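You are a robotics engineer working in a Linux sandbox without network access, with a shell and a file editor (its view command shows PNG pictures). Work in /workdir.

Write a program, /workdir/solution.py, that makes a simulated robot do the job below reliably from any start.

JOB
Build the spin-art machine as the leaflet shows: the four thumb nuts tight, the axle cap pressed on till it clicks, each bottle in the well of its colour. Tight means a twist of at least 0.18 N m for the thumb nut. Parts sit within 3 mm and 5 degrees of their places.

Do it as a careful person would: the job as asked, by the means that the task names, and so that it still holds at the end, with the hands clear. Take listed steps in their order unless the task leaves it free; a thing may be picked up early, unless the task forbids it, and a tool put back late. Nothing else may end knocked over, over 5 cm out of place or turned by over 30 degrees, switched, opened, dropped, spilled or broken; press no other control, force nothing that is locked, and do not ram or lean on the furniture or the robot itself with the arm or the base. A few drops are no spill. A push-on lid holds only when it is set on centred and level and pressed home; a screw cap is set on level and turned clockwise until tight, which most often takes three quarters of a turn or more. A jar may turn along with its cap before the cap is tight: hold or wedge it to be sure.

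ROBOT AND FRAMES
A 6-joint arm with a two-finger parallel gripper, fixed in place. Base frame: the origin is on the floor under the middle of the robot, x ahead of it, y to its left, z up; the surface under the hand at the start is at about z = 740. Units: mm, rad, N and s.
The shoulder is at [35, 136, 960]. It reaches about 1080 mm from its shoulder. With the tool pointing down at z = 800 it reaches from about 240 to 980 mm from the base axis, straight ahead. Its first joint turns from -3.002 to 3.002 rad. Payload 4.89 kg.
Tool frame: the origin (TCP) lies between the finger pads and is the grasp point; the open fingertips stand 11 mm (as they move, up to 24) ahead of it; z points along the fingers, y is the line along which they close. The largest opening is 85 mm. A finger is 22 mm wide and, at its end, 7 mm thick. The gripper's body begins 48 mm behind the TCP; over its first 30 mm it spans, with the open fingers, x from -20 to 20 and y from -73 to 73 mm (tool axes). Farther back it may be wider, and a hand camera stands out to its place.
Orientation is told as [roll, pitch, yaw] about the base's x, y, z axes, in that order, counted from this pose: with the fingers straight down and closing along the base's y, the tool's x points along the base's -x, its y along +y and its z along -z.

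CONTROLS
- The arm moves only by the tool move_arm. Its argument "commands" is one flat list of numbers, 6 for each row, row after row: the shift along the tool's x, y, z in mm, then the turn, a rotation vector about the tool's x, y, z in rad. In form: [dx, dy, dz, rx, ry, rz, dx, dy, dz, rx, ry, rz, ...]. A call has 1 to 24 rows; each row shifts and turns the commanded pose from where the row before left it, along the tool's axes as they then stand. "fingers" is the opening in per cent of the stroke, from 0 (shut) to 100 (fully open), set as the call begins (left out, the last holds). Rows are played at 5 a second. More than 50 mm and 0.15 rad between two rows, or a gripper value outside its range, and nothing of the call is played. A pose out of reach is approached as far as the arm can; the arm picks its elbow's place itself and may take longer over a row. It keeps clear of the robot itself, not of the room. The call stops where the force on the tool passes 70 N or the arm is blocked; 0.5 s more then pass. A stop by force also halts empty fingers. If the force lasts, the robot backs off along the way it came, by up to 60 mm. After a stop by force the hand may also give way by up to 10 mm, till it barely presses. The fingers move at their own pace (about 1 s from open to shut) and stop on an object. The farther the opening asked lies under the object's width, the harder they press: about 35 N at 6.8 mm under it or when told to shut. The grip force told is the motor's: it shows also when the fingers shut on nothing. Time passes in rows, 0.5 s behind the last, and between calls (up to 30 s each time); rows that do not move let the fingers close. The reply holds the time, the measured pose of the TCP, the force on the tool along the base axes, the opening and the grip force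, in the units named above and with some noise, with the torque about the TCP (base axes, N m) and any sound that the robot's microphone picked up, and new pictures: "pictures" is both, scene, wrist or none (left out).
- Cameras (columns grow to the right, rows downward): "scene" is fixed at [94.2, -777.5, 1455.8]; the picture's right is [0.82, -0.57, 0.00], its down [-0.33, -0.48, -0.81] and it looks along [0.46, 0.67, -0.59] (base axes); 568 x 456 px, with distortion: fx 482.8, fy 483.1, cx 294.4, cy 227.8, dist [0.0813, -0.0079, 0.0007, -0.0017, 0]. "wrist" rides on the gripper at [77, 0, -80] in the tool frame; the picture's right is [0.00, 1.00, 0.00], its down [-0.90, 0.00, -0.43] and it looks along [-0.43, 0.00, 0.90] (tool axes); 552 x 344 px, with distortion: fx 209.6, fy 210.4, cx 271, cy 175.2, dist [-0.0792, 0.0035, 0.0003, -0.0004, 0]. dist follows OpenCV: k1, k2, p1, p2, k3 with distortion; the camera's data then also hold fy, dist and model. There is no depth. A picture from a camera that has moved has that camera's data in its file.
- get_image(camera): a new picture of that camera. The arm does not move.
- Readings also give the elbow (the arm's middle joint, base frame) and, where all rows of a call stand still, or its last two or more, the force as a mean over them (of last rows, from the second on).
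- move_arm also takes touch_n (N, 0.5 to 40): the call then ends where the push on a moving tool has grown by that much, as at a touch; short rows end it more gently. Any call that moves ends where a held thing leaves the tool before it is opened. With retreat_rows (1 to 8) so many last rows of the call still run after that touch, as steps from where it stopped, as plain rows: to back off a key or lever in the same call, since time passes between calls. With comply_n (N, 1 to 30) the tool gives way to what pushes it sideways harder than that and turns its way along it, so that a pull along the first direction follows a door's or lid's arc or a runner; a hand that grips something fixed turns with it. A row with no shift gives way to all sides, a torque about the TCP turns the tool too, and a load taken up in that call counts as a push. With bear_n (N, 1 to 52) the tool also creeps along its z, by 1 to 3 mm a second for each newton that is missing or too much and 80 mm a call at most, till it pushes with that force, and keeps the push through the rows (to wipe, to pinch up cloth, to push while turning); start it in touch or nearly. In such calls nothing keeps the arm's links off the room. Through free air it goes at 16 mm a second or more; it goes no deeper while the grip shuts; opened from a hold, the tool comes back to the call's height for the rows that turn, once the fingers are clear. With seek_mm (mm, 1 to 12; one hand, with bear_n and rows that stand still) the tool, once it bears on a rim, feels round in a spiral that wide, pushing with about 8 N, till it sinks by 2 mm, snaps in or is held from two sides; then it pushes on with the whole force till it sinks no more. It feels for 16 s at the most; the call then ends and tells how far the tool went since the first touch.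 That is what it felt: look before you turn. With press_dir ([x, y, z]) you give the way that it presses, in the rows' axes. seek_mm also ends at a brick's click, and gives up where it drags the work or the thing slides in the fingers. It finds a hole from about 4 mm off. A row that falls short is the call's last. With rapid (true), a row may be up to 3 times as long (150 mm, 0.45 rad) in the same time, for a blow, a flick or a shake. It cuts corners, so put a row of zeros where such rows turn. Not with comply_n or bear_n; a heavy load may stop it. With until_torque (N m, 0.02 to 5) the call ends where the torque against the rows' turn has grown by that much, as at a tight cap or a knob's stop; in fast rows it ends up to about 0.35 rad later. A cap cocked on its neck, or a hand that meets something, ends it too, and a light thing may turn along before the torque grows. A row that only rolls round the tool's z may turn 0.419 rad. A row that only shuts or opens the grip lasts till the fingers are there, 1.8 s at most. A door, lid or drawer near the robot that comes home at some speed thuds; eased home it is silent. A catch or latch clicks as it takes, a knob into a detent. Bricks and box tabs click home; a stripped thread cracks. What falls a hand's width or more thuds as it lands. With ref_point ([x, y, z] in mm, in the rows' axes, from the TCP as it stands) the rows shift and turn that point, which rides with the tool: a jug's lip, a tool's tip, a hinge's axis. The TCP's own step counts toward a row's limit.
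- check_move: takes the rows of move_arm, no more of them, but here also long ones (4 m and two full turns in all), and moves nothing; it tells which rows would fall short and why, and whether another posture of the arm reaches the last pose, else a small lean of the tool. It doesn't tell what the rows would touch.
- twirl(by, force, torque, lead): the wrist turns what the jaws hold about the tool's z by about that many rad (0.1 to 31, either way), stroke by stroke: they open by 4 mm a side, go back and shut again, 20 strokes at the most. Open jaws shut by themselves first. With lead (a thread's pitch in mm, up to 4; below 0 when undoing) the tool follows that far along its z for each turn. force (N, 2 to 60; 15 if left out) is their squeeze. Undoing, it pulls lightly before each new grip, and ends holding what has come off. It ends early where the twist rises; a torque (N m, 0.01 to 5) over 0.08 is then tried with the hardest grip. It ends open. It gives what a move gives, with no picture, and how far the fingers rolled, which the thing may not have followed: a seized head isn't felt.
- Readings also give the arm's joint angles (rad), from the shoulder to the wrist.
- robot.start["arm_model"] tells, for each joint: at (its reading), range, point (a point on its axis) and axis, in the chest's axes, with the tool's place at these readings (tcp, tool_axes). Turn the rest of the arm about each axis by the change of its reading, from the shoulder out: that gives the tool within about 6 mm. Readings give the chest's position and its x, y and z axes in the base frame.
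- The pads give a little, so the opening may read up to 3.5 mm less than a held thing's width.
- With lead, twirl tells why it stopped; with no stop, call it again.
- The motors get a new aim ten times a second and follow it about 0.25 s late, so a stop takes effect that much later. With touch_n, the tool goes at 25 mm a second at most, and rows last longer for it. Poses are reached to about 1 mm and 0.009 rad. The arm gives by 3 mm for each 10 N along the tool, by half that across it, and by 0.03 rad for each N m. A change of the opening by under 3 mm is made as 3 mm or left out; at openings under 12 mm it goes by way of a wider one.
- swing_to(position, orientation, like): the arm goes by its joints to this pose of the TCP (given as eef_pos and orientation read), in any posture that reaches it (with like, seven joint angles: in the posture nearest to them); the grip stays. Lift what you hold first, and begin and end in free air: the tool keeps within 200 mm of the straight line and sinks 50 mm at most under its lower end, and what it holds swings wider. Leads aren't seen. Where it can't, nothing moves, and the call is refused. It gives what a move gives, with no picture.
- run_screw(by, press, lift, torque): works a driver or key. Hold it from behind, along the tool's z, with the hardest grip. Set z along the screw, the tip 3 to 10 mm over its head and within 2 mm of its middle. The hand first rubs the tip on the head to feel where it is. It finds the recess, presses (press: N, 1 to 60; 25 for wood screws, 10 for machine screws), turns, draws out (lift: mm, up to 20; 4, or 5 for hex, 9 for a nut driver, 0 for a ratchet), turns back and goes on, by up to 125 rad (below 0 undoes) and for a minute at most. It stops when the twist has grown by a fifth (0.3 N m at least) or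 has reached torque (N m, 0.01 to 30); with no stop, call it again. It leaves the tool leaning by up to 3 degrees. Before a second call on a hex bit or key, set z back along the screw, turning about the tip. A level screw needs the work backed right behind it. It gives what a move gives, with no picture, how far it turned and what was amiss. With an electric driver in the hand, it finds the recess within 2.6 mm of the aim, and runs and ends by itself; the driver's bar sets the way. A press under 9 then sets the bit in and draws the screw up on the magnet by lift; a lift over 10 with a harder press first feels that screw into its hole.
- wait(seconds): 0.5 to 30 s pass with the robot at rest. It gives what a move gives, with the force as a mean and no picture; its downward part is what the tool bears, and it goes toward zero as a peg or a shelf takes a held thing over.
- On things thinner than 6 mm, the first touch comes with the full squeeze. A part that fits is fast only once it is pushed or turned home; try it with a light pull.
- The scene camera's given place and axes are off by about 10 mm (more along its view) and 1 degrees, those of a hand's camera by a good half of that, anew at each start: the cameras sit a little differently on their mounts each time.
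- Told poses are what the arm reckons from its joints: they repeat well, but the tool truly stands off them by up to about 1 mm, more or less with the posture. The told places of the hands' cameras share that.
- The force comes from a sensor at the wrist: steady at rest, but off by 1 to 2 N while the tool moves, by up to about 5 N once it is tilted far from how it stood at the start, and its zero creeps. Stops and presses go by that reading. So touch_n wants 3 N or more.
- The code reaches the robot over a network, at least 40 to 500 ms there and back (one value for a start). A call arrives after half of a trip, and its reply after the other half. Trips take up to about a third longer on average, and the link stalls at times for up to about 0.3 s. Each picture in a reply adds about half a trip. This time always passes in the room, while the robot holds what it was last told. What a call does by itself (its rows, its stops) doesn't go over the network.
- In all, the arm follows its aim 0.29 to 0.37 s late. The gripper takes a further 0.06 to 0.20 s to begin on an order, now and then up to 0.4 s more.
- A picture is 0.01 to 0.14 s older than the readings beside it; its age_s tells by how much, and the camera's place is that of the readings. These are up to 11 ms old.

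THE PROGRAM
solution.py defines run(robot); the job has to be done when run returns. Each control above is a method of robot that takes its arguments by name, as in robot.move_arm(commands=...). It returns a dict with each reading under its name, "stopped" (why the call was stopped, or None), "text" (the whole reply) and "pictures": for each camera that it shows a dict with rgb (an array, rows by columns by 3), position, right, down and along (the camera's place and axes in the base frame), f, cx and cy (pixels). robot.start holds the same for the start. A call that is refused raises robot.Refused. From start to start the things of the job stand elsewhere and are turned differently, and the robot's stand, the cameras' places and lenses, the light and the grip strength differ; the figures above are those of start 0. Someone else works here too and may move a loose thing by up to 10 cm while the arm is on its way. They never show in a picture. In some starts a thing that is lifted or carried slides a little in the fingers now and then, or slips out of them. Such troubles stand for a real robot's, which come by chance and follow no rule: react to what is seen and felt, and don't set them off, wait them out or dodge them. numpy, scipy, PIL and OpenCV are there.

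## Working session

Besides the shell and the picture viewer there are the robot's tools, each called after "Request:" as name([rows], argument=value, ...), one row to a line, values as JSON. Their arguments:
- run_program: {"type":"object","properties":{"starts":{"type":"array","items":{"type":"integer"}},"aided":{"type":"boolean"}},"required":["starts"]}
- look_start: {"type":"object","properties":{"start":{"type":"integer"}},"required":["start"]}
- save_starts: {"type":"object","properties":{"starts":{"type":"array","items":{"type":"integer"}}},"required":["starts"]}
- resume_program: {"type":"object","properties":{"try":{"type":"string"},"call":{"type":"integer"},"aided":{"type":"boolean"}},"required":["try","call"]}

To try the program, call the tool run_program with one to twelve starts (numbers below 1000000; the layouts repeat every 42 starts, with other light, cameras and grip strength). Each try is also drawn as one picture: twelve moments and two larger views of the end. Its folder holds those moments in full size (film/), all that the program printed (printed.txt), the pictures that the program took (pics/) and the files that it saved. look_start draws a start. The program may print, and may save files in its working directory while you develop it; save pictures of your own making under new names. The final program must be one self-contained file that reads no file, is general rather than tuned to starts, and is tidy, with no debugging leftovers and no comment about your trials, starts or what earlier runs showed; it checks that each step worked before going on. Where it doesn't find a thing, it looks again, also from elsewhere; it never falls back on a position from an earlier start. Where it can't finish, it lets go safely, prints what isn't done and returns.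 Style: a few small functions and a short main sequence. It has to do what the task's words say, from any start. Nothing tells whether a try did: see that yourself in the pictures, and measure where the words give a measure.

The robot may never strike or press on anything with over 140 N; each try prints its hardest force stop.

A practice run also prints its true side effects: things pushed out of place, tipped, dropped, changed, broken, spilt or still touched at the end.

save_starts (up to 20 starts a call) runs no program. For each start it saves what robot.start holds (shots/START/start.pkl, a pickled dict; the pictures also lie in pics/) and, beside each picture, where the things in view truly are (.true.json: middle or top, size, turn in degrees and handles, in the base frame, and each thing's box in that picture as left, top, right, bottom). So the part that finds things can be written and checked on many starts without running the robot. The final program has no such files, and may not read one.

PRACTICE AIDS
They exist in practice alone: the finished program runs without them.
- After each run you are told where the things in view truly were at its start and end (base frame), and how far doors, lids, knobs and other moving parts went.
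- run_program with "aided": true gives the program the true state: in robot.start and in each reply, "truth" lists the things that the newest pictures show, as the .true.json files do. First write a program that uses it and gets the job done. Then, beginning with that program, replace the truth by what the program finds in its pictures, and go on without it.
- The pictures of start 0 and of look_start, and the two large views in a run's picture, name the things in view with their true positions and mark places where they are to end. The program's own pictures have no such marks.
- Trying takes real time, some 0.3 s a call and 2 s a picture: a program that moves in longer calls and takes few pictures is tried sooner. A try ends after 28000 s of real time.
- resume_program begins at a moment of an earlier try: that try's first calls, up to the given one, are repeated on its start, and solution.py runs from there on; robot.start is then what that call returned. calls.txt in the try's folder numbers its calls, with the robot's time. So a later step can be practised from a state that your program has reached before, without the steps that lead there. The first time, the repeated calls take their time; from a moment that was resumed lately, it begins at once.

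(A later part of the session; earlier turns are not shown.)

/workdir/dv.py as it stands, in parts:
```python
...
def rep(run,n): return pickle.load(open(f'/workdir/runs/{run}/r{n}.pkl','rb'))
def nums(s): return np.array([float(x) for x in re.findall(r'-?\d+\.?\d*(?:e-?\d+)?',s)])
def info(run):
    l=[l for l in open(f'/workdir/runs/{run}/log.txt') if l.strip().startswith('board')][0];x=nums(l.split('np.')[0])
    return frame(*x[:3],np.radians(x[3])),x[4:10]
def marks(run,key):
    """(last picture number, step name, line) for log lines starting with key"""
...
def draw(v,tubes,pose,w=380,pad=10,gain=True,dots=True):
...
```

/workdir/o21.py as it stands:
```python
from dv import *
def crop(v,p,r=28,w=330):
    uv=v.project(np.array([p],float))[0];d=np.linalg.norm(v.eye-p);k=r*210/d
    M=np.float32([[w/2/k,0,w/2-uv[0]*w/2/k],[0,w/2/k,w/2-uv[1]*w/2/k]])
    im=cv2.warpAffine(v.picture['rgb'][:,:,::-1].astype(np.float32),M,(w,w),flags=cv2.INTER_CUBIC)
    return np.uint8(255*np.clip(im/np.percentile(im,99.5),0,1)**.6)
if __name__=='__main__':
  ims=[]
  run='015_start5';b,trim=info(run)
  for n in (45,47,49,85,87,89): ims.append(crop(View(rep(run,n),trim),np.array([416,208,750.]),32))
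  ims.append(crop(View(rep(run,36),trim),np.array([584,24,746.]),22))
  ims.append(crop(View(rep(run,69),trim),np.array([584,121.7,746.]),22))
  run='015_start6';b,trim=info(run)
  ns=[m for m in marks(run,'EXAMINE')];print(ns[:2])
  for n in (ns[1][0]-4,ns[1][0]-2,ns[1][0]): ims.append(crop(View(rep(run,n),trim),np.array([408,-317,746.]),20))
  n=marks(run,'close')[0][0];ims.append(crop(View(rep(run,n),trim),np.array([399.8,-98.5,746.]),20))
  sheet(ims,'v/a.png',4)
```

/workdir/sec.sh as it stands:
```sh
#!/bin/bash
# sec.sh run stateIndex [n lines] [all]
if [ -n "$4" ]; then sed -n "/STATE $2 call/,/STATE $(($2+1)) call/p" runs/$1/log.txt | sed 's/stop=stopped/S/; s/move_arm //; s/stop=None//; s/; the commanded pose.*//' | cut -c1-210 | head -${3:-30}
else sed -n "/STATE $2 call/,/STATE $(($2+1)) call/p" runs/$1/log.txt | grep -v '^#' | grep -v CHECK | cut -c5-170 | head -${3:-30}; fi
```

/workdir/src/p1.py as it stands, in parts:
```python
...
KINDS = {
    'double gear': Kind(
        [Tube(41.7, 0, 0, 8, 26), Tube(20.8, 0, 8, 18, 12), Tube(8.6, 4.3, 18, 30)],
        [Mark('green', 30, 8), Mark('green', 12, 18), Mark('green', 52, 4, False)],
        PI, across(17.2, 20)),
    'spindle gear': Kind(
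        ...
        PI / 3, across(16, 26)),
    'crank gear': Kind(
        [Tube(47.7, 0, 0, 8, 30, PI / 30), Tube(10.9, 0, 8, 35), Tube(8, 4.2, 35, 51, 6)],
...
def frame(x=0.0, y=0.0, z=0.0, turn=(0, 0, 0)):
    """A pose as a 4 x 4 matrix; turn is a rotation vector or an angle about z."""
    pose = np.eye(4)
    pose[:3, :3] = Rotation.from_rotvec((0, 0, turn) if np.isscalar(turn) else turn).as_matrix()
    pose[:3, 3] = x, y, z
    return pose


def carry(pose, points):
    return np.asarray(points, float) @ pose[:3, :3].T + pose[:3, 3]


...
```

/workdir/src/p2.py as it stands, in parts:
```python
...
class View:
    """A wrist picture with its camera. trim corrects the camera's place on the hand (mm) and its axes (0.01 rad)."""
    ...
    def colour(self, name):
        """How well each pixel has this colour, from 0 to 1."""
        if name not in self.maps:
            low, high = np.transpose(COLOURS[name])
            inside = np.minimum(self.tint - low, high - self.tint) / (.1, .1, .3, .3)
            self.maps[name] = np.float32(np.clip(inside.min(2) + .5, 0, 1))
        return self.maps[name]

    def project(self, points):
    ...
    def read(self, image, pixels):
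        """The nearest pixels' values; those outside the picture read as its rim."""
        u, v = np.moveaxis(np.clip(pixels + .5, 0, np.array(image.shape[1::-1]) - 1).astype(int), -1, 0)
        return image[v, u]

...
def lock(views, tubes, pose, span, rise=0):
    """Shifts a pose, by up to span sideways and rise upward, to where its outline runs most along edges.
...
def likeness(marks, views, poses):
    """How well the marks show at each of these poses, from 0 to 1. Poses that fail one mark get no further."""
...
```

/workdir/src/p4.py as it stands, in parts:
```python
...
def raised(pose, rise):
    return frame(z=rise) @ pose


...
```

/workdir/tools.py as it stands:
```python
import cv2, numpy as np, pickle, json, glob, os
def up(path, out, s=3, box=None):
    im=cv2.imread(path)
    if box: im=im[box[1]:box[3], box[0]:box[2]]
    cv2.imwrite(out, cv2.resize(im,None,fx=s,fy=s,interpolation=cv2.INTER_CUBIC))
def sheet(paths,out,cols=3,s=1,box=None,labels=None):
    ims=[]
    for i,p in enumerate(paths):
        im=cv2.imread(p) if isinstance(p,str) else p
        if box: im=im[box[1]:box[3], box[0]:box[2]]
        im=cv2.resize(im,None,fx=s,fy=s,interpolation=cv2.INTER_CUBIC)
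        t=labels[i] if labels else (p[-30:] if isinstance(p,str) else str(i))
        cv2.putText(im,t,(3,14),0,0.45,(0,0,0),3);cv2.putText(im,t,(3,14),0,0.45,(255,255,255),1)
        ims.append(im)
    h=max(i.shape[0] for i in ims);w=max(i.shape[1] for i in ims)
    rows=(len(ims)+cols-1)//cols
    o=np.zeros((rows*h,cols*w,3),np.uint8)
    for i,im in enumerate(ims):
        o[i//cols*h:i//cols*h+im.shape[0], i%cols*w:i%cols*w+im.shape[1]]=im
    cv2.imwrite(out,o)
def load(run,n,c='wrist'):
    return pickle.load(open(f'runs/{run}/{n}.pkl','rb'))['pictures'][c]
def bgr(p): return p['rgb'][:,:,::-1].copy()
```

```bash
cd /workdir; grep -n "TROUBLE" runs/016_start17/log.txt | cut -c1-150; grep -n "STATE" runs/016_start17/log.txt | tail -2;  ./sec.sh 016_start17 8 60
```

```text
134:    TROUBLE stopped in row 5: the held thing left the tool; the commanded pose is  [756.  159.3 818.9] 
324:    TROUBLE stopped in row 5: the held thing left the tool; the commanded pose is  [630.6  -5.2 812.2] 
355:    TROUBLE stopped in row 10: the held thing left the tool; the commanded pose is [720.1  64.2 862.9] 
412:    TROUBLE something is in the way of the fingers [ 606.7 -193.6  775.9] 
440:    TROUBLE something is in the way of the fingers [ 622.3 -207.2  794.4] 
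468:    TROUBLE something is in the way of the fingers [ 608.9 -194.1  776.7] 
496:    TROUBLE something is in the way of the fingers [ 627.3 -200.9  791.8] 
524:    TROUBLE something is in the way of the fingers [ 604.8 -213.5  776.2] 
551:    TROUBLE something is in the way of the fingers [ 604.6 -225.2  776.9] 
283:    STATE 7 call 191
311:    STATE 8 call 208
STATE 8 call 208
===== thumb nut
plan thumb nut [543.1  -28.46] cost 0.0
sight [(array([544.28, -28.96]), 1.56)]
fit [543.99 -28.81 739.52] -4.1 0.59
close [0.1  0.14 0.68] tool [ 0.04  0.28 27.11] turn -0.0 0.83
TROUBLE stopped in row 5: the held thing left the tool; the commanded pose is  [630.6  -5.2 812.2] 
track [ 0.18 -0.15] 0.02 0.49 [659.42 188.71]
ranked [(0, 19.19), (25, 13.88), (19, 13.6)]
EXAMINE [630.55  -4.83 779.52] 120 [575.25 -20.59 740.5 ] tilt 0.0 foot 740.5 0.73
ranked [(0, 16.45), (180, 7.83), (18, 7.36)]
EXAMINE [575.25 -20.59 745.1 ] 75 [575.12 -20.63 740.65] tilt 0.0 foot 740.6 0.8
plan thumb nut [575.12 -20.63] cost 0.1
close [0.18 0.02 0.01] tool [-0.28 -0.2  27.65] turn -0.0 0.81
TROUBLE stopped in row 10: the held thing left the tool; the commanded pose is [720.1  64.2 862.9] 
track [-0.25  0.23] -0.04 0.51 [659.17 188.94]
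ranked [(16, 14.49), (180, 11.76), (12, 11.28)]
EXAMINE [720.47  63.86 779.52] 120 [677.59   2.81 743.9 ] tilt 16.4 foot 742.1 0.85
ranked [(180, 7.4), (0, 7.25), (14, 6.52)]
EXAMINE [678.62   2.02 748.32] 75 [679.95   0.85 758.63] tilt 180.0 foot 745.6 0.61
plan lean thumb nut [679.95   0.85] cost 545.6 [26.    4.    3.14  0.    0.  ] -180.0 [-65.7  -0.    0. ]
close [0. 0. 0.] tool [-0.73 -0.73 11.86] turn 0.0 0.56
aside [ 612.36 -179.87  756.68] pitch -180 [-113.15  -66.      0.  ] tilt 114
ranked [(21, 8.46), (180, 8.17), (0, 7.65)]
EXAMINE [ 614.   -176.    779.52] 120 [ 611.69 -184.34  745.07] tilt 20.5 foot 742.8 0.76
ranked [(20, 5.68), (24, 4.35), (10, 4.24)]
EXAMINE [ 611.3  -185.9   749.38] 75 [ 612.63 -185.25  744.8 ] tilt 19.8 foot 742.6 0.49
plan lean thumb nut [ 612.63 -185.25] cost 0.9 [26.    4.    5.59  0.    0.  ] 0.0 [-121.51  -19.71    1.49]
TROUBLE something is in the way of the fingers [ 606.7 -193.6  775.9] 
track [-0.06 -0.2 ] 0.03 0.49 [659.12 188.74]
ranked [(21, 11.55), (180, 9.99), (0, 9.89)]
EXAMINE [ 611.72 -186.51  779.52] 120 [ 612.43 -194.02  744.9 ] tilt 20.8 foot 742.6 0.82
ranked [(180, 5.9), (0, 5.54), (33, 4.61)]
EXAMINE [ 611.82 -195.53  749.2 ] 75 [ 610.66 -198.05  758.37] tilt 180.0 foot 745.4 0.48
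plan lean thumb nut [ 610.66 -198.05] cost 420.1 [26.    4.    5.93  0.    0.  ] 115.0 [-25.03 -65.     0.  ]
TROUBLE something is in the way of the fingers [ 622.3 -207.2  794.4] 
track [-0.05 -0.04] 0.01 0.5 [659.06 188.7 ]
ranked [(180, 10.28), (0, 9.24), (16, 9.06)]
EXAMINE [ 610.66 -198.05  779.52] 120 [ 613.79 -192.55  758.56] tilt 180.0 foot 745.6 0.62
ranked [(16, 5.72), (180, 5.62), (0, 5.36)]
EXAMINE [ 613.79 -192.55  753.96] 75 [ 616.21 -189.72  744.54] tilt 16.5 foot 742.7 0.57
plan lean thumb nut [ 616.21 -189.72] cost 0.6 [26.    4.    1.92  0.    0.  ] 0.0 [41.17 16.43  0.93]
TROUBLE something is in the way of the fingers [ 608.9 -194.1  776.7] 
track [ 0.36 -0.06] -0.07 0.46 [659.42 188.64]
ranked [(180, 13.0), (19, 12.63), (0, 12.57)]
EXAMINE [ 615.28 -190.63  779.52] 120 [ 612.52 -200.77  759.35] tilt 180.0 foot 746.4 0.66
ranked [(180, 6.69), (0, 6.23), (28, 5.4)]
EXAMINE [ 612.52 -200.77  754.75] 75 [ 612.41 -200.55  758.33] tilt 180.0 foot 745.3 0.5
plan lean thumb nut [ 612.41 -200.55] cost 420.1 [26.    4.    4.36  0.    0.  ] 115.0 [ -1.03 -65.     0.  ]
TROUBLE something is in the way of the fingers [ 627.3 -200.9  791.8] 
track [-0.24  0.44] 0.14 0.49 [659.18 189.08]
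ranked [(0, 10.83), (180, 10.71), (16, 9.79)]
EXAMINE [ 612.41 -200.55  779.52] 120 [ 609.91 -211.92  740.57] tilt 0.0 foot 740.6 0.56
ranked [(18, 6.15), (180, 5.67), (17, 4.99)]
EXAMINE [ 609.91 -211.92  745.17] 75 [ 612.65 -209.19  744.59] tilt 17.5 foot 742.6 0.54
plan lean thumb nut [ 612.65 -209.19] cost 0.8 [26.    4.    4.01  0.    0.  ] 0.0 [40.23 17.49  1.28]
TROUBLE something is in the way of the fingers [ 604.8 -213.5  776.2] 
track [-0.14 -0.43] -0.03 0.5 [659.04 188.65]
ranked [(0, 12.46), (180, 12.38), (23, 11.16)]
EXAMINE [ 611.66 -210.16  779.52] 120 [ 607.82 -221.19  741.41] tilt 0.0 foot 741.4 0.62
```

View /workdir/runs/016_start17/film.png

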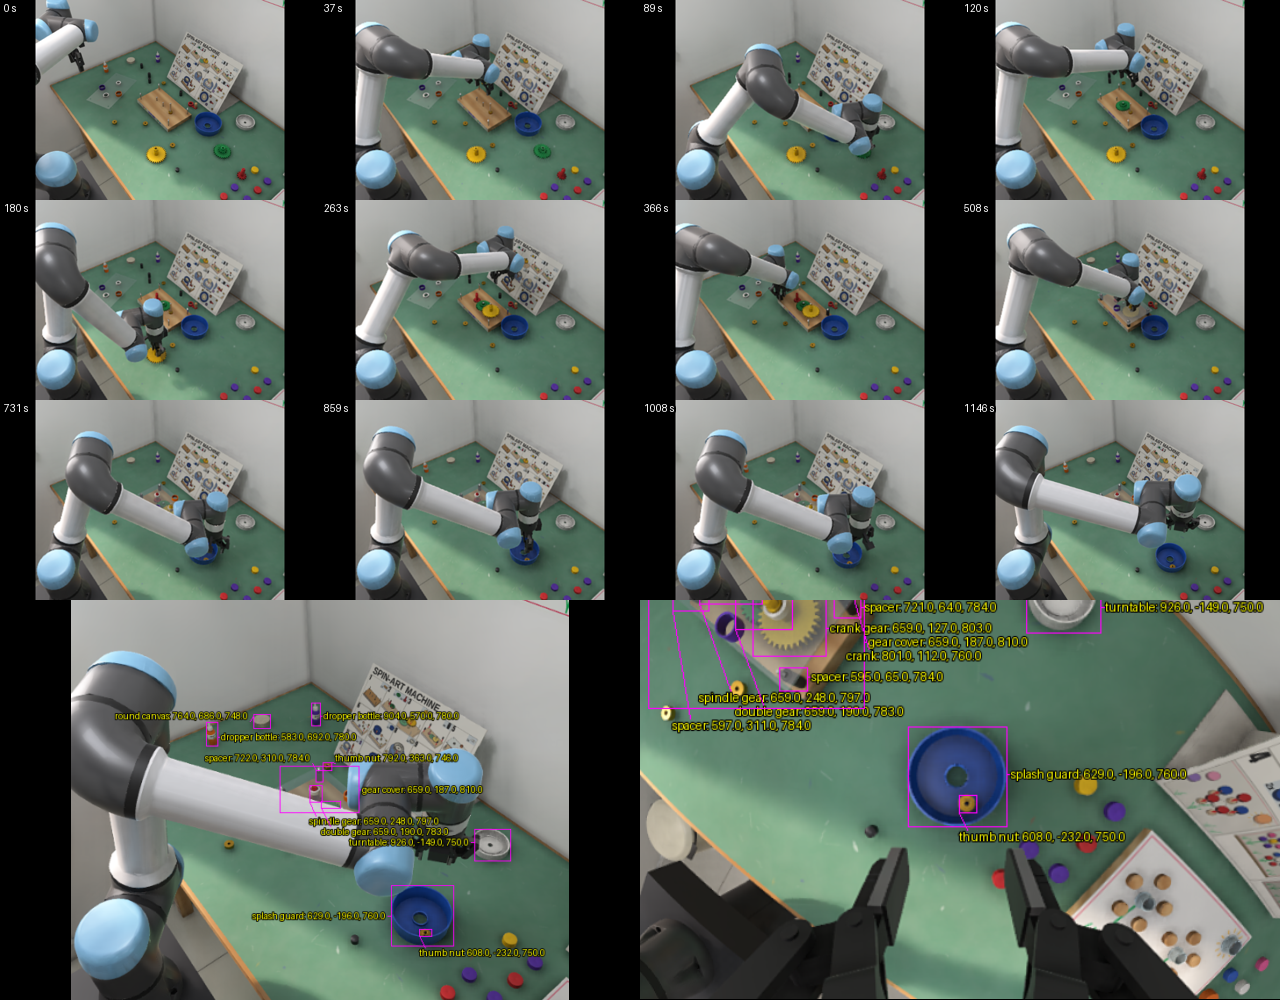

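```bash
cd /workdir; cat > o25.py <<'E'
from dv import *
from o21 import crop
ims=[]
run='016_start12';b,trim=info(run);M=marks(run,'EXAMINE');n=M[2][0]
for k in (n-4,n-2,n):
    v=View(rep(run,k),trim);ims.append(crop(v,np.array([507,-3,750.]),70,260))
    uv=v.project(np.array([[507+30,-3,748.],[507-30,-3,748],[507,27,748]]));print(v.read(v.tint,uv),likeness(KINDS['crank gear'].marks,[v],frame(507,-3,740)[None]))
n=marks(run,'sight')[2][0];v=View(rep(run,n),trim);ims.append(cv2.resize(v.picture['rgb'][:,:,::-1],(260,162)));ims.append(cv2.resize(np.uint8(np.dstack([v.colour('yellow'),v.colour('table'),v.colour('brass')])*255),(260,162)))
run='016_start16';b,trim=info(run)
for key in('close','in hand','after'):
    n=marks(run,key)[2][0];v=View(rep(run,n),trim);ims.append(crop(v,carry(v.tool,(0,0,30)),70,260));print(key,n,marks(run,key)[2])
n=marks(run,'EXAMINE')[1][0]
for k in (n-2,n): v=View(rep(run,k),trim);ims.append(crop(v,np.array([757,-21,790.]),70,260))
run='016_start17';b,trim=info(run);M=[m for m in marks(run,'EXAMINE') if m[1]=='thumb nut']
for m in (M[3],M[5],M[-1]):
  n=m[0]
  for k in (n-4,n-2,n): v=View(rep(run,k),trim);ims.append(crop(v,nums(m[2])[4:7]*(1,1,0)+(0,0,750),28,260))
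sheet(ims,'v/a.png',5)
E
python o25.py
```

```text
[[ 0.3  -0.34  0.23 -0.37]
 [ 0.29 -0.46  0.21 -0.37]
 [ 0.29 -0.26  0.14 -0.43]] [0.53]
[[ 0.3  -0.53  0.23 -0.36]
 [ 0.29 -0.46  0.31 -0.27]
 [ 0.29 -0.33  0.21 -0.37]] [0.61]
[[ 0.3  -0.28  0.17 -0.42]
 [ 0.28 -0.06  0.16 -0.4 ]
 [ 0.28 -0.06  0.1  -0.46]] [0.]
close 69 (69, 'crank gear', 'close [-0.11  0.51  1.06] tool [ 0.85  0.13 38.12] turn 12.16 0.64')
in hand 72 (72, 'crank gear', 'in hand [ 0.81  0.11 39.03] change [-0.03 -0.02  0.91] [ 0.07 -0.07 -0.25] -0.07')
after 88 (88, 'crank gear', 'after [0.  1.2] 0.25')
```

View /workdir/v/a.png

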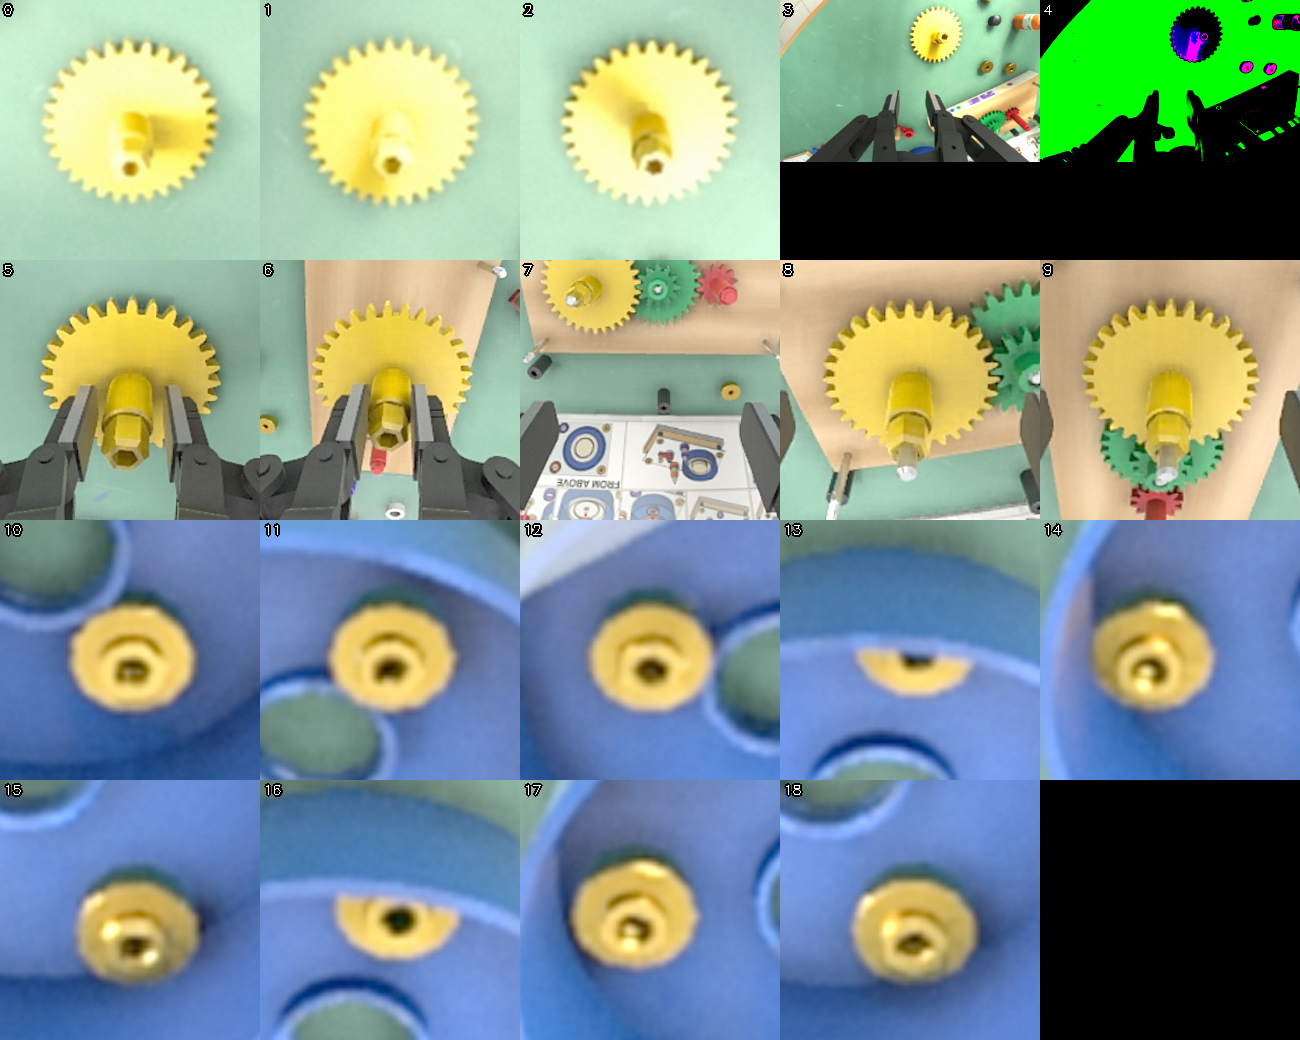

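```bash
cd /workdir; ./sec.sh 016_start16 2 36 1 | tail -28; cat > o26.py <<'E'
from dv import *
run='016_start16';b,trim=info(run);k=KINDS['crank gear']
v0=View(rep(run,69),trim);v=View(rep(run,72),trim)
held=np.linalg.inv(v0.tool)@frame(793.04,-208.8,740.8,np.radians(19.26))
print(held[:3,3],lock([v0],k.tubes,v0.tool@held,0)[1])
res=[]
for turn in np.radians(np.arange(-6,6.1,1.5)):
  for dz in range(-12,6,2):
    p,s=lock([v],k.tubes,raised(v.tool@held,dz)@frame(turn=turn),7.2);res.append((round(float(s),2),round(np.degrees(turn),1),(np.linalg.inv(v.tool)@p)[:3,3]))
for r in sorted(res,key=lambda r:-r[0])[:8]:print(r)
sheet([draw(v0,k.tubes,v0.tool@held,600),draw(v,k.tubes,v.tool@held,600)],'v/a.png',2)
E
python o26.py
```

```text
#68 n=11 {'touch_n': 5} -> t=138.7 p=[793.8, -209.1, 778.9] o=[-0.006, 0.0, -0.578] F=[0.2, 0.5, 0.7] T=[-0.11, 0.03, 0.01] w=33.2 g=0.0  
#69 n=1 {'pictures': 'wrist'} -> t=139.7 p=[793.8, -209.2, 778.9] o=[-0.006, 0.0, -0.578] F=[0.35, 0.61, 0.71] T=[-0.11, 0.06, 0.03] w=33.2 g=0.1  
    close [-0.11  0.51  1.06] tool [ 0.85  0.13 38.12] turn 12.16 0.64
#70 n=2 {'fingers': 13.88} -> t=141.7 p=[793.8, -209.2, 778.9] o=[-0.006, 0.0, -0.578] F=[0.35, 0.64, 0.74] T=[-0.09, 0.05, 0.03] w=21.7 g=25.9  
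#71 n=19 {} -> t=146.5 p=[756.3, -20.5, 895.0] o=[-0.007, 0.001, 1.698] F=[-0.2, -0.2, -0.5] T=[0.0, -0.03, 0.01] w=21.1 g=25.4  
#72 n=1 {'pictures': 'wrist'} -> t=147.4 p=[756.3, -20.6, 894.7] o=[-0.007, 0.001, 1.698] F=[-0.25, -0.07, -0.48] T=[0.01, 0.0, 0.0] w=21.1 g=26.4  
    in hand [ 0.81  0.11 39.03] change [-0.03 -0.02  0.91] [ 0.07 -0.07 -0.25] -0.07
#73 n=1 {} -> t=148.6 p=[757.6, -20.3, 892.7] o=[-0.005, 0.002, 1.707] F=[-2.1, 0.7, 6.7] T=[-0.06, 0.06, 0.05] w=21.1 g=25.9  
#74 n=1 {} -> t=149.6 p=[757.7, -19.8, 890.3] o=[-0.003, -0.007, 1.698] F=[-4.0, 3.0, 18.1] T=[0.08, 0.08, 0.05] w=21.1 g=26.3  
#75 n=1 {} -> t=150.6 p=[758.1, -19.5, 880.8] o=[0.003, -0.003, 1.699] F=[-1.7, 5.6, 18.1] T=[0.19, 0.01, 0.01] w=21.1 g=26.1  
    seat cost 2.6 err [0.55 0.94 0.05 0.   0.   0.  ]
#76 n=24 {'touch_n': 8} -> t=152.1 p=[758.6, -21.1, 873.8] o=[0.009, 0.002, 1.7] F=[1.2, 0.3, -0.1] T=[-0.02, -0.08, 0.04] w=21.1 g=25.5 S in row 4: the force on the tool changed by as much as was asked
    RESULT crank gear gap 57.6 [ 0.72 -0.78]
#77 n=2 {'bear_n': 10.0, 'seek_mm': 3} -> t=159.1 p=[755.4, -22.2, 873.7] o=[-0.012, 0.002, 1.698] F=[1.86, 0.23, 7.34] T=[-0.08, 0.03, 0.01] w=21.1 g=26.0 S in row 2: it sank and bears again, or is held from t
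    SEEK gap 57.5 [-1.67 -1.78] it sank and bears agai
#78 n=2 {'bear_n': 10.0, 'seek_mm': 3} -> t=165.0 p=[752.7, -23.6, 873.8] o=[-0.021, -0.003, 1.698] F=[-0.49, 0.35, 6.9] T=[-0.1, 0.25, 0.01] w=21.1 g=25.8 S in row 2: it sank and bears again, or is held from t
    SEEK gap 57.6 [-4.05 -2.94] it sank and bears agai
#79 n=2 {'bear_n': 10.0, 'seek_mm': 3} -> t=178.3 p=[755.1, -27.3, 866.4] o=[-0.084, -0.023, 1.69] F=[-1.64, 0.21, 6.59] T=[-0.07, 0.14, 0.02] w=21.1 g=26.1 S in row 2: it sank and bears again, or is held from 
    SEEK gap 50.3 [ 0.69 -5.58] it sank and bears agai
    TWIST 4.0
#80 n=1 {} -> t=179.3 p=[755.0, -27.4, 867.3] o=[-0.082, -0.023, 1.69] F=[1.0, 0.2, -4.9] T=[-0.09, 0.14, 0.02] w=21.1 g=25.9  
#81 n=1 {} -> t=180.4 p=[755.2, -27.2, 871.9] o=[-0.088, -0.016, 1.768] F=[0.2, 0.4, -1.0] T=[-0.07, 0.04, 0.0] w=21.1 g=25.6  
#82 n=24 {'touch_n': 8} -> t=181.9 p=[755.2, -27.1, 868.6] o=[-0.085, -0.019, 1.768] F=[0.9, 0.2, 0.0] T=[0.0, 0.11, 0.01] w=21.1 g=25.8 S in row 5: the force on the tool changed by as much as was asked
    RESULT crank gear gap 52.5 [ 0.82 -5.28]
#83 n=2 {'bear_n': 10.0, 'seek_mm': 3} -> t=199.7 p=[758.9, -28.1, 816.0] o=[-0.009, -0.016, 1.806] F=[-0.28, -0.27, 5.95] T=[-0.01, 0.07, 0.03] w=21.1 g=25.5 S in row 2: it sank and bears again, or is held fro
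    SEEK gap -0.3 [ 1.64 -6.96] it sank and bears agai
#84 n=2 {'fingers': 34.82} -> t=201.1 p=[758.8, -28.1, 816.0] o=[-0.009, -0.016, 1.806] F=[0.23, -0.07, 0.29] T=[0.04, 0.04, 0.03] w=29.4 g=0.0  
#85 n=4 {} -> t=202.8 p=[758.8, -28.1, 845.8] o=[-0.009, -0.016, 1.806] F=[0.0, 0.2, -0.8] T=[-0.06, 0.0, 0.0] w=29.4 g=0.1  
[ 0.86  0.15 38.1 ] 0.6354879226146131
(0.38, np.float64(4.5), array([-3.92, -0.38, 50.1 ]))
(0.34, np.float64(-6.0), array([-5.26,  0.66, 50.09]))
(0.31, np.float64(3.0), array([-3.92, -0.38, 50.1 ]))
(0.28, np.float64(4.5), array([-3.03,  2.14, 48.08]))
(0.27, np.float64(6.0), array([-4.22,  2.  , 50.08]))
(0.26, np.float64(1.5), array([-5.11, -0.53, 50.1 ]))
(0.24, np.float64(6.0), array([-0.65,  2.43, 46.08]))
(0.23, np.float64(6.0), array([-3.03,  2.14, 48.08]))
```

View /workdir/v/a.png

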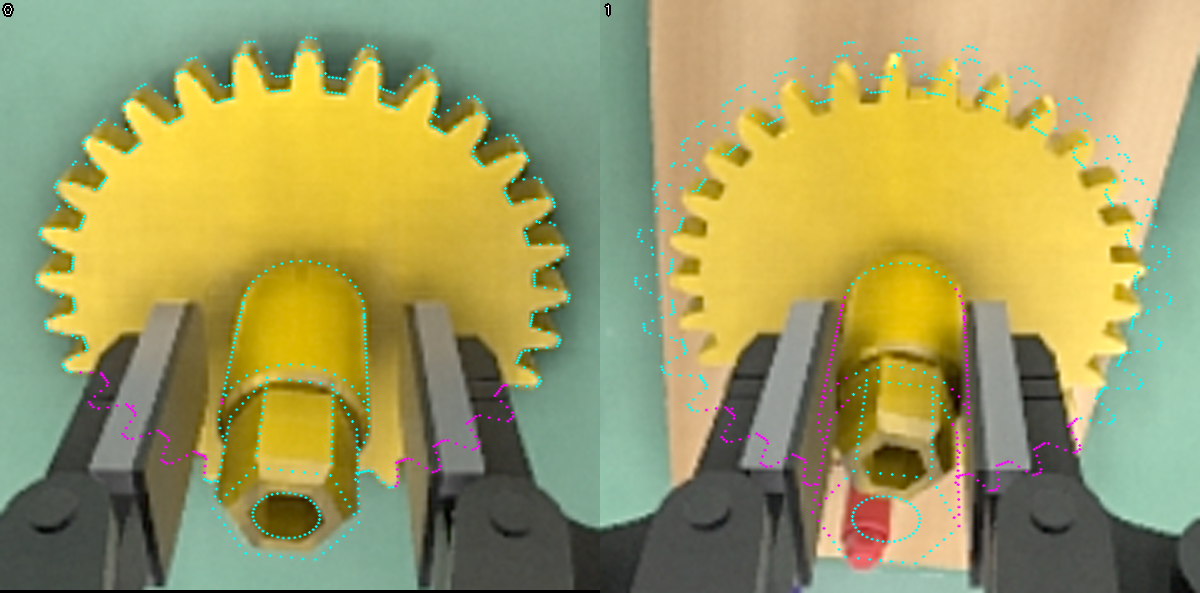

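```bash
cd /workdir; cat > o27.py <<'E'
from dv import *
import collections
D=collections.defaultdict(list)
for run in sorted(glob.glob('runs/016_*')):
    run=run[5:];last=None
    for l in open(f'runs/{run}/log.txt'):
        t=l.strip()
        if t.startswith('====='): name=t[6:]
        if t.startswith('close'): last=nums(t)[-1];first=True
        if t.startswith('in hand') and first:
            x=nums(t);first=False;D[name].append(f'{last:.2f}>{x[-1]:.2f}({x[5]:.0f})')
for k,v in D.items(): print(k,' '.join(v))
D=collections.defaultdict(list)
for run in sorted(glob.glob('runs/016_*')):
    for n,name,t in marks(run[5:],'after'): D[name].append(f'{nums(t)[-1]:.2f}')
print()
for k,v in D.items(): print(k,' '.join(v))
E
python o27.py; for s in 13 14 15 18 19; do echo "-- $s"; ./sec.sh 016_start$s 13 40 | sed -n '/in hand/,$p' | grep -v "STATE\|seat cost"; done
```

```text
double gear 0.45>0.46(-1) 0.47>0.52(0) 0.47>0.44(0) 0.42>0.49(1) 0.52>0.57(-0) 0.48>0.47(-0) 0.41>0.40(1) 0.51>0.47(-0)
spindle gear 0.47>0.40(-0) 0.48>0.39(-0) 0.42>0.36(0) 0.44>0.38(-2) 0.44>0.47(-0) 0.41>0.34(0) 0.38>0.35(0) 0.46>0.44(-0)
crank gear 0.59>0.57(-0) 0.63>0.54(-0) 0.60>0.57(6) 0.64>-0.07(1) 0.57>0.58(0) 0.56>0.49(-0) 0.63>0.60(0)
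spacer 0.59>0.80(-0) 0.63>0.85(-1) 0.71>0.82(-0) 0.69>0.69(-0) 0.68>0.84(-0) 0.65>0.86(-0) 0.66>0.86(-1) 0.66>0.87(0) 0.60>0.77(-1) 0.69>0.74(0) 0.67>0.87(-0) 0.73>0.84(-0) 0.69>0.80(-0) 0.69>0.81(-0) 0.63>0.79(-0) 0.68>0.75(-0) 0.72>0.75(-1) 0.70>0.82(1) 0.71>0.92(-0) 0.66>0.91(0) 0.78>0.75(-0) 0.78>0.94(-1) 0.52>0.83(-0) 0.72>0.91(-0)
cover 0.79>0.75(-0) 0.77>0.72(1) 0.74>0.72(-1) 0.78>0.80(-1) 0.68>0.72(-0) 0.80>0.76(-0)
thumb nut 0.82>0.76(0) 0.87>0.80(-1) 0.81>0.81(1) 0.78>0.77(0) 0.84>0.81(-0) 0.89>0.79(0) 0.90>0.87(0) 0.85>0.75(0) 0.83>0.71(-0) 0.90>0.77(0) 0.83>0.77(0) 0.87>0.84(-0) 0.70>0.86(-0) 0.81>0.76(-0) 0.80>0.78(0) 0.85>0.80(-0) 0.82>0.76(0) 0.84>0.76(0) 0.83>0.78(0) 0.86>0.79(0)
splash guard 0.85>0.84(-0) 0.77>0.89(-0) 0.70>0.72(-0) 0.85>0.89(0) 0.87>0.88(-0)
turntable 0.85>0.78(-0) 0.80>0.80(0) 0.84>0.83(-1) 0.84>0.76(0) 0.85>0.83(-1)
canvas 0.88>0.58(0) 0.87>0.65(1) 0.90>0.54(1) 0.89>0.76(0) 0.87>0.79(-1) 0.92>0.67(0)
crank 0.79>0.71(0) 0.20>0.62(-0) 0.70>0.53(-0)
axle cap 0.66>0.57(0) 0.57>0.40(0) 0.58>0.51(1)
purple bottle 0.49>0.47(-0) 0.50>0.39(-0) 0.55>0.43(-1)
orange bottle 0.56>0.57(-2) 0.62>0.41(0) 0.64>0.49(-1)

double gear 0.41 0.49 0.46 0.50 0.44 0.49 0.45 0.46
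spindle gear 0.44 0.49 0.39 0.45 0.39 0.40 0.44 0.46
crank gear 0.52 0.54 0.49 0.25 0.51 0.53 0.58
spacer 0.56 0.59 0.59 0.56 0.55 0.64 0.59 0.58 0.59 0.60 0.63 0.63 0.53 0.70 0.53 0.59 0.56 0.67 0.65 0.66 0.61 0.63 0.61 0.66
cover 0.61 0.58 0.60 0.67 0.64 0.63
thumb nut 0.74 0.72 0.60 0.69 0.75 0.76 0.77 0.76 0.70 0.70 0.72 0.73 0.73 0.70 0.71 0.75 0.71 0.65 0.65 0.67
splash guard 0.85 0.87 0.84 0.89 0.84
turntable 0.83 0.83 0.74 0.46 0.83
canvas 0.84 0.79 0.86 0.84 0.93
crank 0.52 0.56 0.63
axle cap 0.69 0.75 0.72
purple bottle 0.55 0.48 0.58
orange bottle 0.55 0.52 0.56
-- 13
in hand [  0.32 -43.28  34.22] change [-0.33  1.07 -0.05] [-0.18  0.04 -0.4 ] 0.78
RESULT turntable gap 4.9 [ 0.11 -0.28]
in hand [  0.48 -43.24  33.26] change [ 0.15  0.04 -0.95] [0.13 0.06 0.15] 0.83
SEEK gap 0.5 [-1.76 -0.  ] 
track [-1.04 -0.28] 0.36 0.61 [654.94 190.08]
after [1.2 0. ] 0.83
-- 14
in hand [-0.3  43.91 34.23] change [-1.12 -0.13  0.04] [0.26 0.07 1.34] 0.8
RESULT turntable gap 6.4 [ 0.05 -0.43]
in hand [-0.19 44.11 33.29] change [ 0.11  0.2  -0.94] [-0.17  0.16 -0.05] 0.83
SEEK gap 1.5 [-1.19 -0.71] it sank and bears agai
track [ 0.14 -0.36] 0.04 0.48 [607.35 337.23]
after [-1.2  0. ] 0.83
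-- 15
in hand [ -0.26 -43.19  32.89] change [-0.15  0.42 -1.3 ] [-0.11  0.03 -0.18] 0.83
RESULT turntable gap 1.2 [ 0.18 -0.77]
track [ 0.33 -0.01] -0.07 0.56 [807.59  91.86]
after [-1.2 -1.2] 0.74
-- 18
in hand [-0.38 44.16 34.89] change [-0.16 -0.03  0.12] [0.13 0.11 0.24] 0.76
RESULT turntable gap 5.0 [-0.21  0.06]
in hand [-0.25 44.14 33.27] change [ 0.12 -0.02 -1.62] [-0.25  0.27 -0.  ] 0.81
SEEK gap 2.5 [ 2.25 -4.11] 
track [-1.   -0.36] -0.69 0.54 [750.83 140.33]
after [2.4 1.2] 0.46
-- 19
in hand [  0.19 -43.2   32.7 ] change [-0.18  0.69 -1.41] [-0.17 -0.04 -0.19] 0.83
RESULT turntable gap 4.8 [-0.    0.27]
in hand [  0.34 -43.22  31.55] change [ 0.15 -0.03 -1.15] [ 0.16 -0.06  0.19] 0.85
SEEK gap 5.1 [ 1.84 -0.46] 
in hand [  0.9  -43.21  29.31] change [ 0.56  0.01 -2.24] [ 0.59 -0.17  0.75] 0.83
SEEK gap 8.9 [-2.45  0.13] 
in hand [  0.23 -43.37  30.96] change [-0.66 -0.16  1.64] [ 0.12  0.09 -0.9 ] 0.86
SEEK gap 7.8 [ 1.88 -0.33] 
in hand [  0.46 -43.44  31.06] change [ 0.22 -0.07  0.11] [ 0.24 -0.03  0.27] 0.83
TWIST 29.999999999999996
RESULT turntable gap 9.2 [2.02 0.28]
SEEK gap 2.0 [-0.65 -0.32] it sank and bears agai
track [0.16 0.17] 0.01 0.57 [707.45 145.28]
after [ 0.  -1.2] 0.83
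```

```bash
cd /workdir; ./sec.sh 016_start18 13 40 1 | sed -n '/RESULT/,$p' | grep -v pictures| cut -c1-200; ./sec.sh 016_start18 14 40; echo; echo 13; ./sec.sh 016_start13 1 12;grep -n "TROUBLE" runs/016_start13/log.txt runs/016_start14/log.txt runs/016_start19/log.txt | cut -c1-150 | grep -v "crank"
```

```text
    RESULT turntable gap 5.0 [-0.21  0.06]
    in hand [-0.25 44.14 33.27] change [ 0.12 -0.02 -1.62] [-0.25  0.27 -0.  ] 0.81
#370 n=2 {'bear_n': 4.38, 'seek_mm': 3} -> t=858.2 p=[752.9, 151.9, 852.9] o=[0.019, 0.014, -0.07] F=[-1.63, 1.17, 2.81] T=[0.06, -0.1, 0.18] w=4.8 g=32.6  the tool went since the first touch: [4.9, -
    SEEK gap 2.5 [ 2.25 -4.11] 
STATE 14 call 375
===== canvas
plan lean canvas [839.3  560.65] cost 2.6 [56.    5.5   0.52  0.    0.  ] 14.999999999999998 [30. 15.  0.]
sight [(array([839.75, 561.15]), 1.91), (array([807.91, 737.21]), 0.93), (array([852.43, 749.39]), 0.91), (array([893.23, 738.82]), 0.85)]
fit [839.77 561.15 740.02] 2.0 0.93
close [-0.22  0.05  0.55] tool [ 4.42 -0.6  27.53] turn -0.0 0.81
aside [758.   480.   740.02] pitch 15 [29.92 15.01 -0.  ] tilt 0
plan canvas [758. 480.] cost 0.0
sight [(array([756.91, 480.94]), 1.92)]
fit [756.91 480.95 740.02] -0.0 0.94
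close [-0.02  0.21  0.09] tool [-0.12 -0.23 25.  ] turn -0.0 0.89
in hand [-0.26  0.41 25.35] change [-0.15  0.64  0.35] [-0.23  0.07 -0.01] 0.76
seat cost 409.2 err [-0.4   0.36 -0.37  0.    0.01 -0.01]
RESULT canvas gap 5.0 [-0.06  0.65]
in hand [-0.42  0.31 25.62] change [-0.16 -0.1   0.27] [ 0.26 -0.19  0.02] 0.84
SEEK gap 5.2 [-1.71 -2.23] it sank and bears agai
in hand [-0.42  0.4  24.18] change [-0.    0.08 -1.44] [ 0.04 -0.55  0.01] 0.68
SEEK gap 5.4 [-2.63  2.29] 
in hand [-0.16  0.22 24.06] change [ 0.27 -0.18 -0.13] [ 0.08 -0.62 -0.04] 0.64
SEEK gap 6.4 [-3.88 -2.11] it sank and bears agai
in hand [ 0.04  1.05 23.22] change [ 0.19  0.83 -0.83] [ 0.13 -0.22  0.02] 0.55
TROUBLE the canvas does not go on [748.7 197.6 856.5] 
aside [598.   255.99 740.07] pitch -2 [12.89 -1.79 -0.  ] tilt 0
track [-0.19  0.17] 0.07 0.53 [750.64 140.5 ]
plan canvas [598.   255.99] cost 0.0
sight [(array([598.56, 256.41]), 1.91), (array([661.46, 254.32]), 0.87), (array([656.85,  89.15]), 0.82), (array([668.94, 160.75]), 0.81)]
fit [598.54 256.4  740.02] 1.0 0.94
close [ 0.19  0.2  -0.1 ] tool [-0.08 -0.1  25.78] turn -0.01 0.87
in hand [-0.36  0.18 25.01] change [-0.28  0.28 -0.77] [-0.3   0.85  0.  ] 0.79
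seat cost 347.4 err [ 0.27  0.34  0.67 -0.01  0.    0.  ]
RESULT canvas gap 6.0 [-0.13  0.16]
in hand [-0.34  0.03 25.39] change [ 0.02 -0.16  0.38] [-0.27  0.14  0.01] 0.8
SEEK gap 0.5 [-1.93  0.12] 
track [ 0.27 -0.23] 0.03 0.54 [750.91 140.28]
after [-1.2  1.2] 0.84
STATE 15 call 432

13
STATE 1 call 47
===== spindle gear
plan spindle gear [ 728.96 -274.54] cost 0.0
sight [(array([ 731.02, -274.54]), 1.34)]
fit [ 729.91 -274.25  739.62] 39.0 0.41
close [-0.27  0.11  0.47] tool [ 1.2  -0.3  50.31] turn 49.98 0.03
TROUBLE the spindle gear is not between the fingers [ 730.9 -274.2  790.4] 
track [ 0.15 -0.08] 0.05 180 [657.57 190.14]
ranked [(0, 5.46), (0, 0.0), (0, 0.0)]
EXAMINE [ 729.64 -274.14  779.62] 120 [ 804.83 -313.95  740.17] tilt 0.0 foot 740.2 0.37
ranked [(0, 5.23), (0, 0.0), (0, 0.0)]
EXAMINE [ 804.83 -313.95  764.31] 75 [ 804.94 -314.07  740.36] tilt 0.0 foot 740.4 0.42
runs/016_start13/log.txt:71:    TROUBLE the spindle gear is not between the fingers [ 730.9 -274.2  790.4] 
runs/016_start13/log.txt:256:    TROUBLE something is in the way of the fingers [962.2 456.2 800.7] 
runs/016_start13/log.txt:288:    TROUBLE the spacer is not in the fingers [960.2 447.9 791.6] 
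runs/016_start14/log.txt:218:    TROUBLE something is in the way of the fingers [896.7 611.5 793.1] 
runs/016_start14/log.txt:251:    TROUBLE the spacer is out of reach [771.3 542.8 852.6] 
runs/016_start14/log.txt:287:    TROUBLE the spacer is out of reach [773.2 547.9 934.9] 
runs/016_start14/log.txt:326:    TROUBLE the spacer is out of reach [774.6 544.8 853.3] 
runs/016_start14/log.txt:362:    TROUBLE the spacer is out of reach [773.7 546.7 854.1] 
runs/016_start19/log.txt:469:    TROUBLE something is in the way of the fingers [ 763.6 -109.1  801.1] 
runs/016_start19/log.txt:500:    TROUBLE stopped in row 4: the held thing left the tool; the commanded pose is  [700.  -40.9 844.5] 
```

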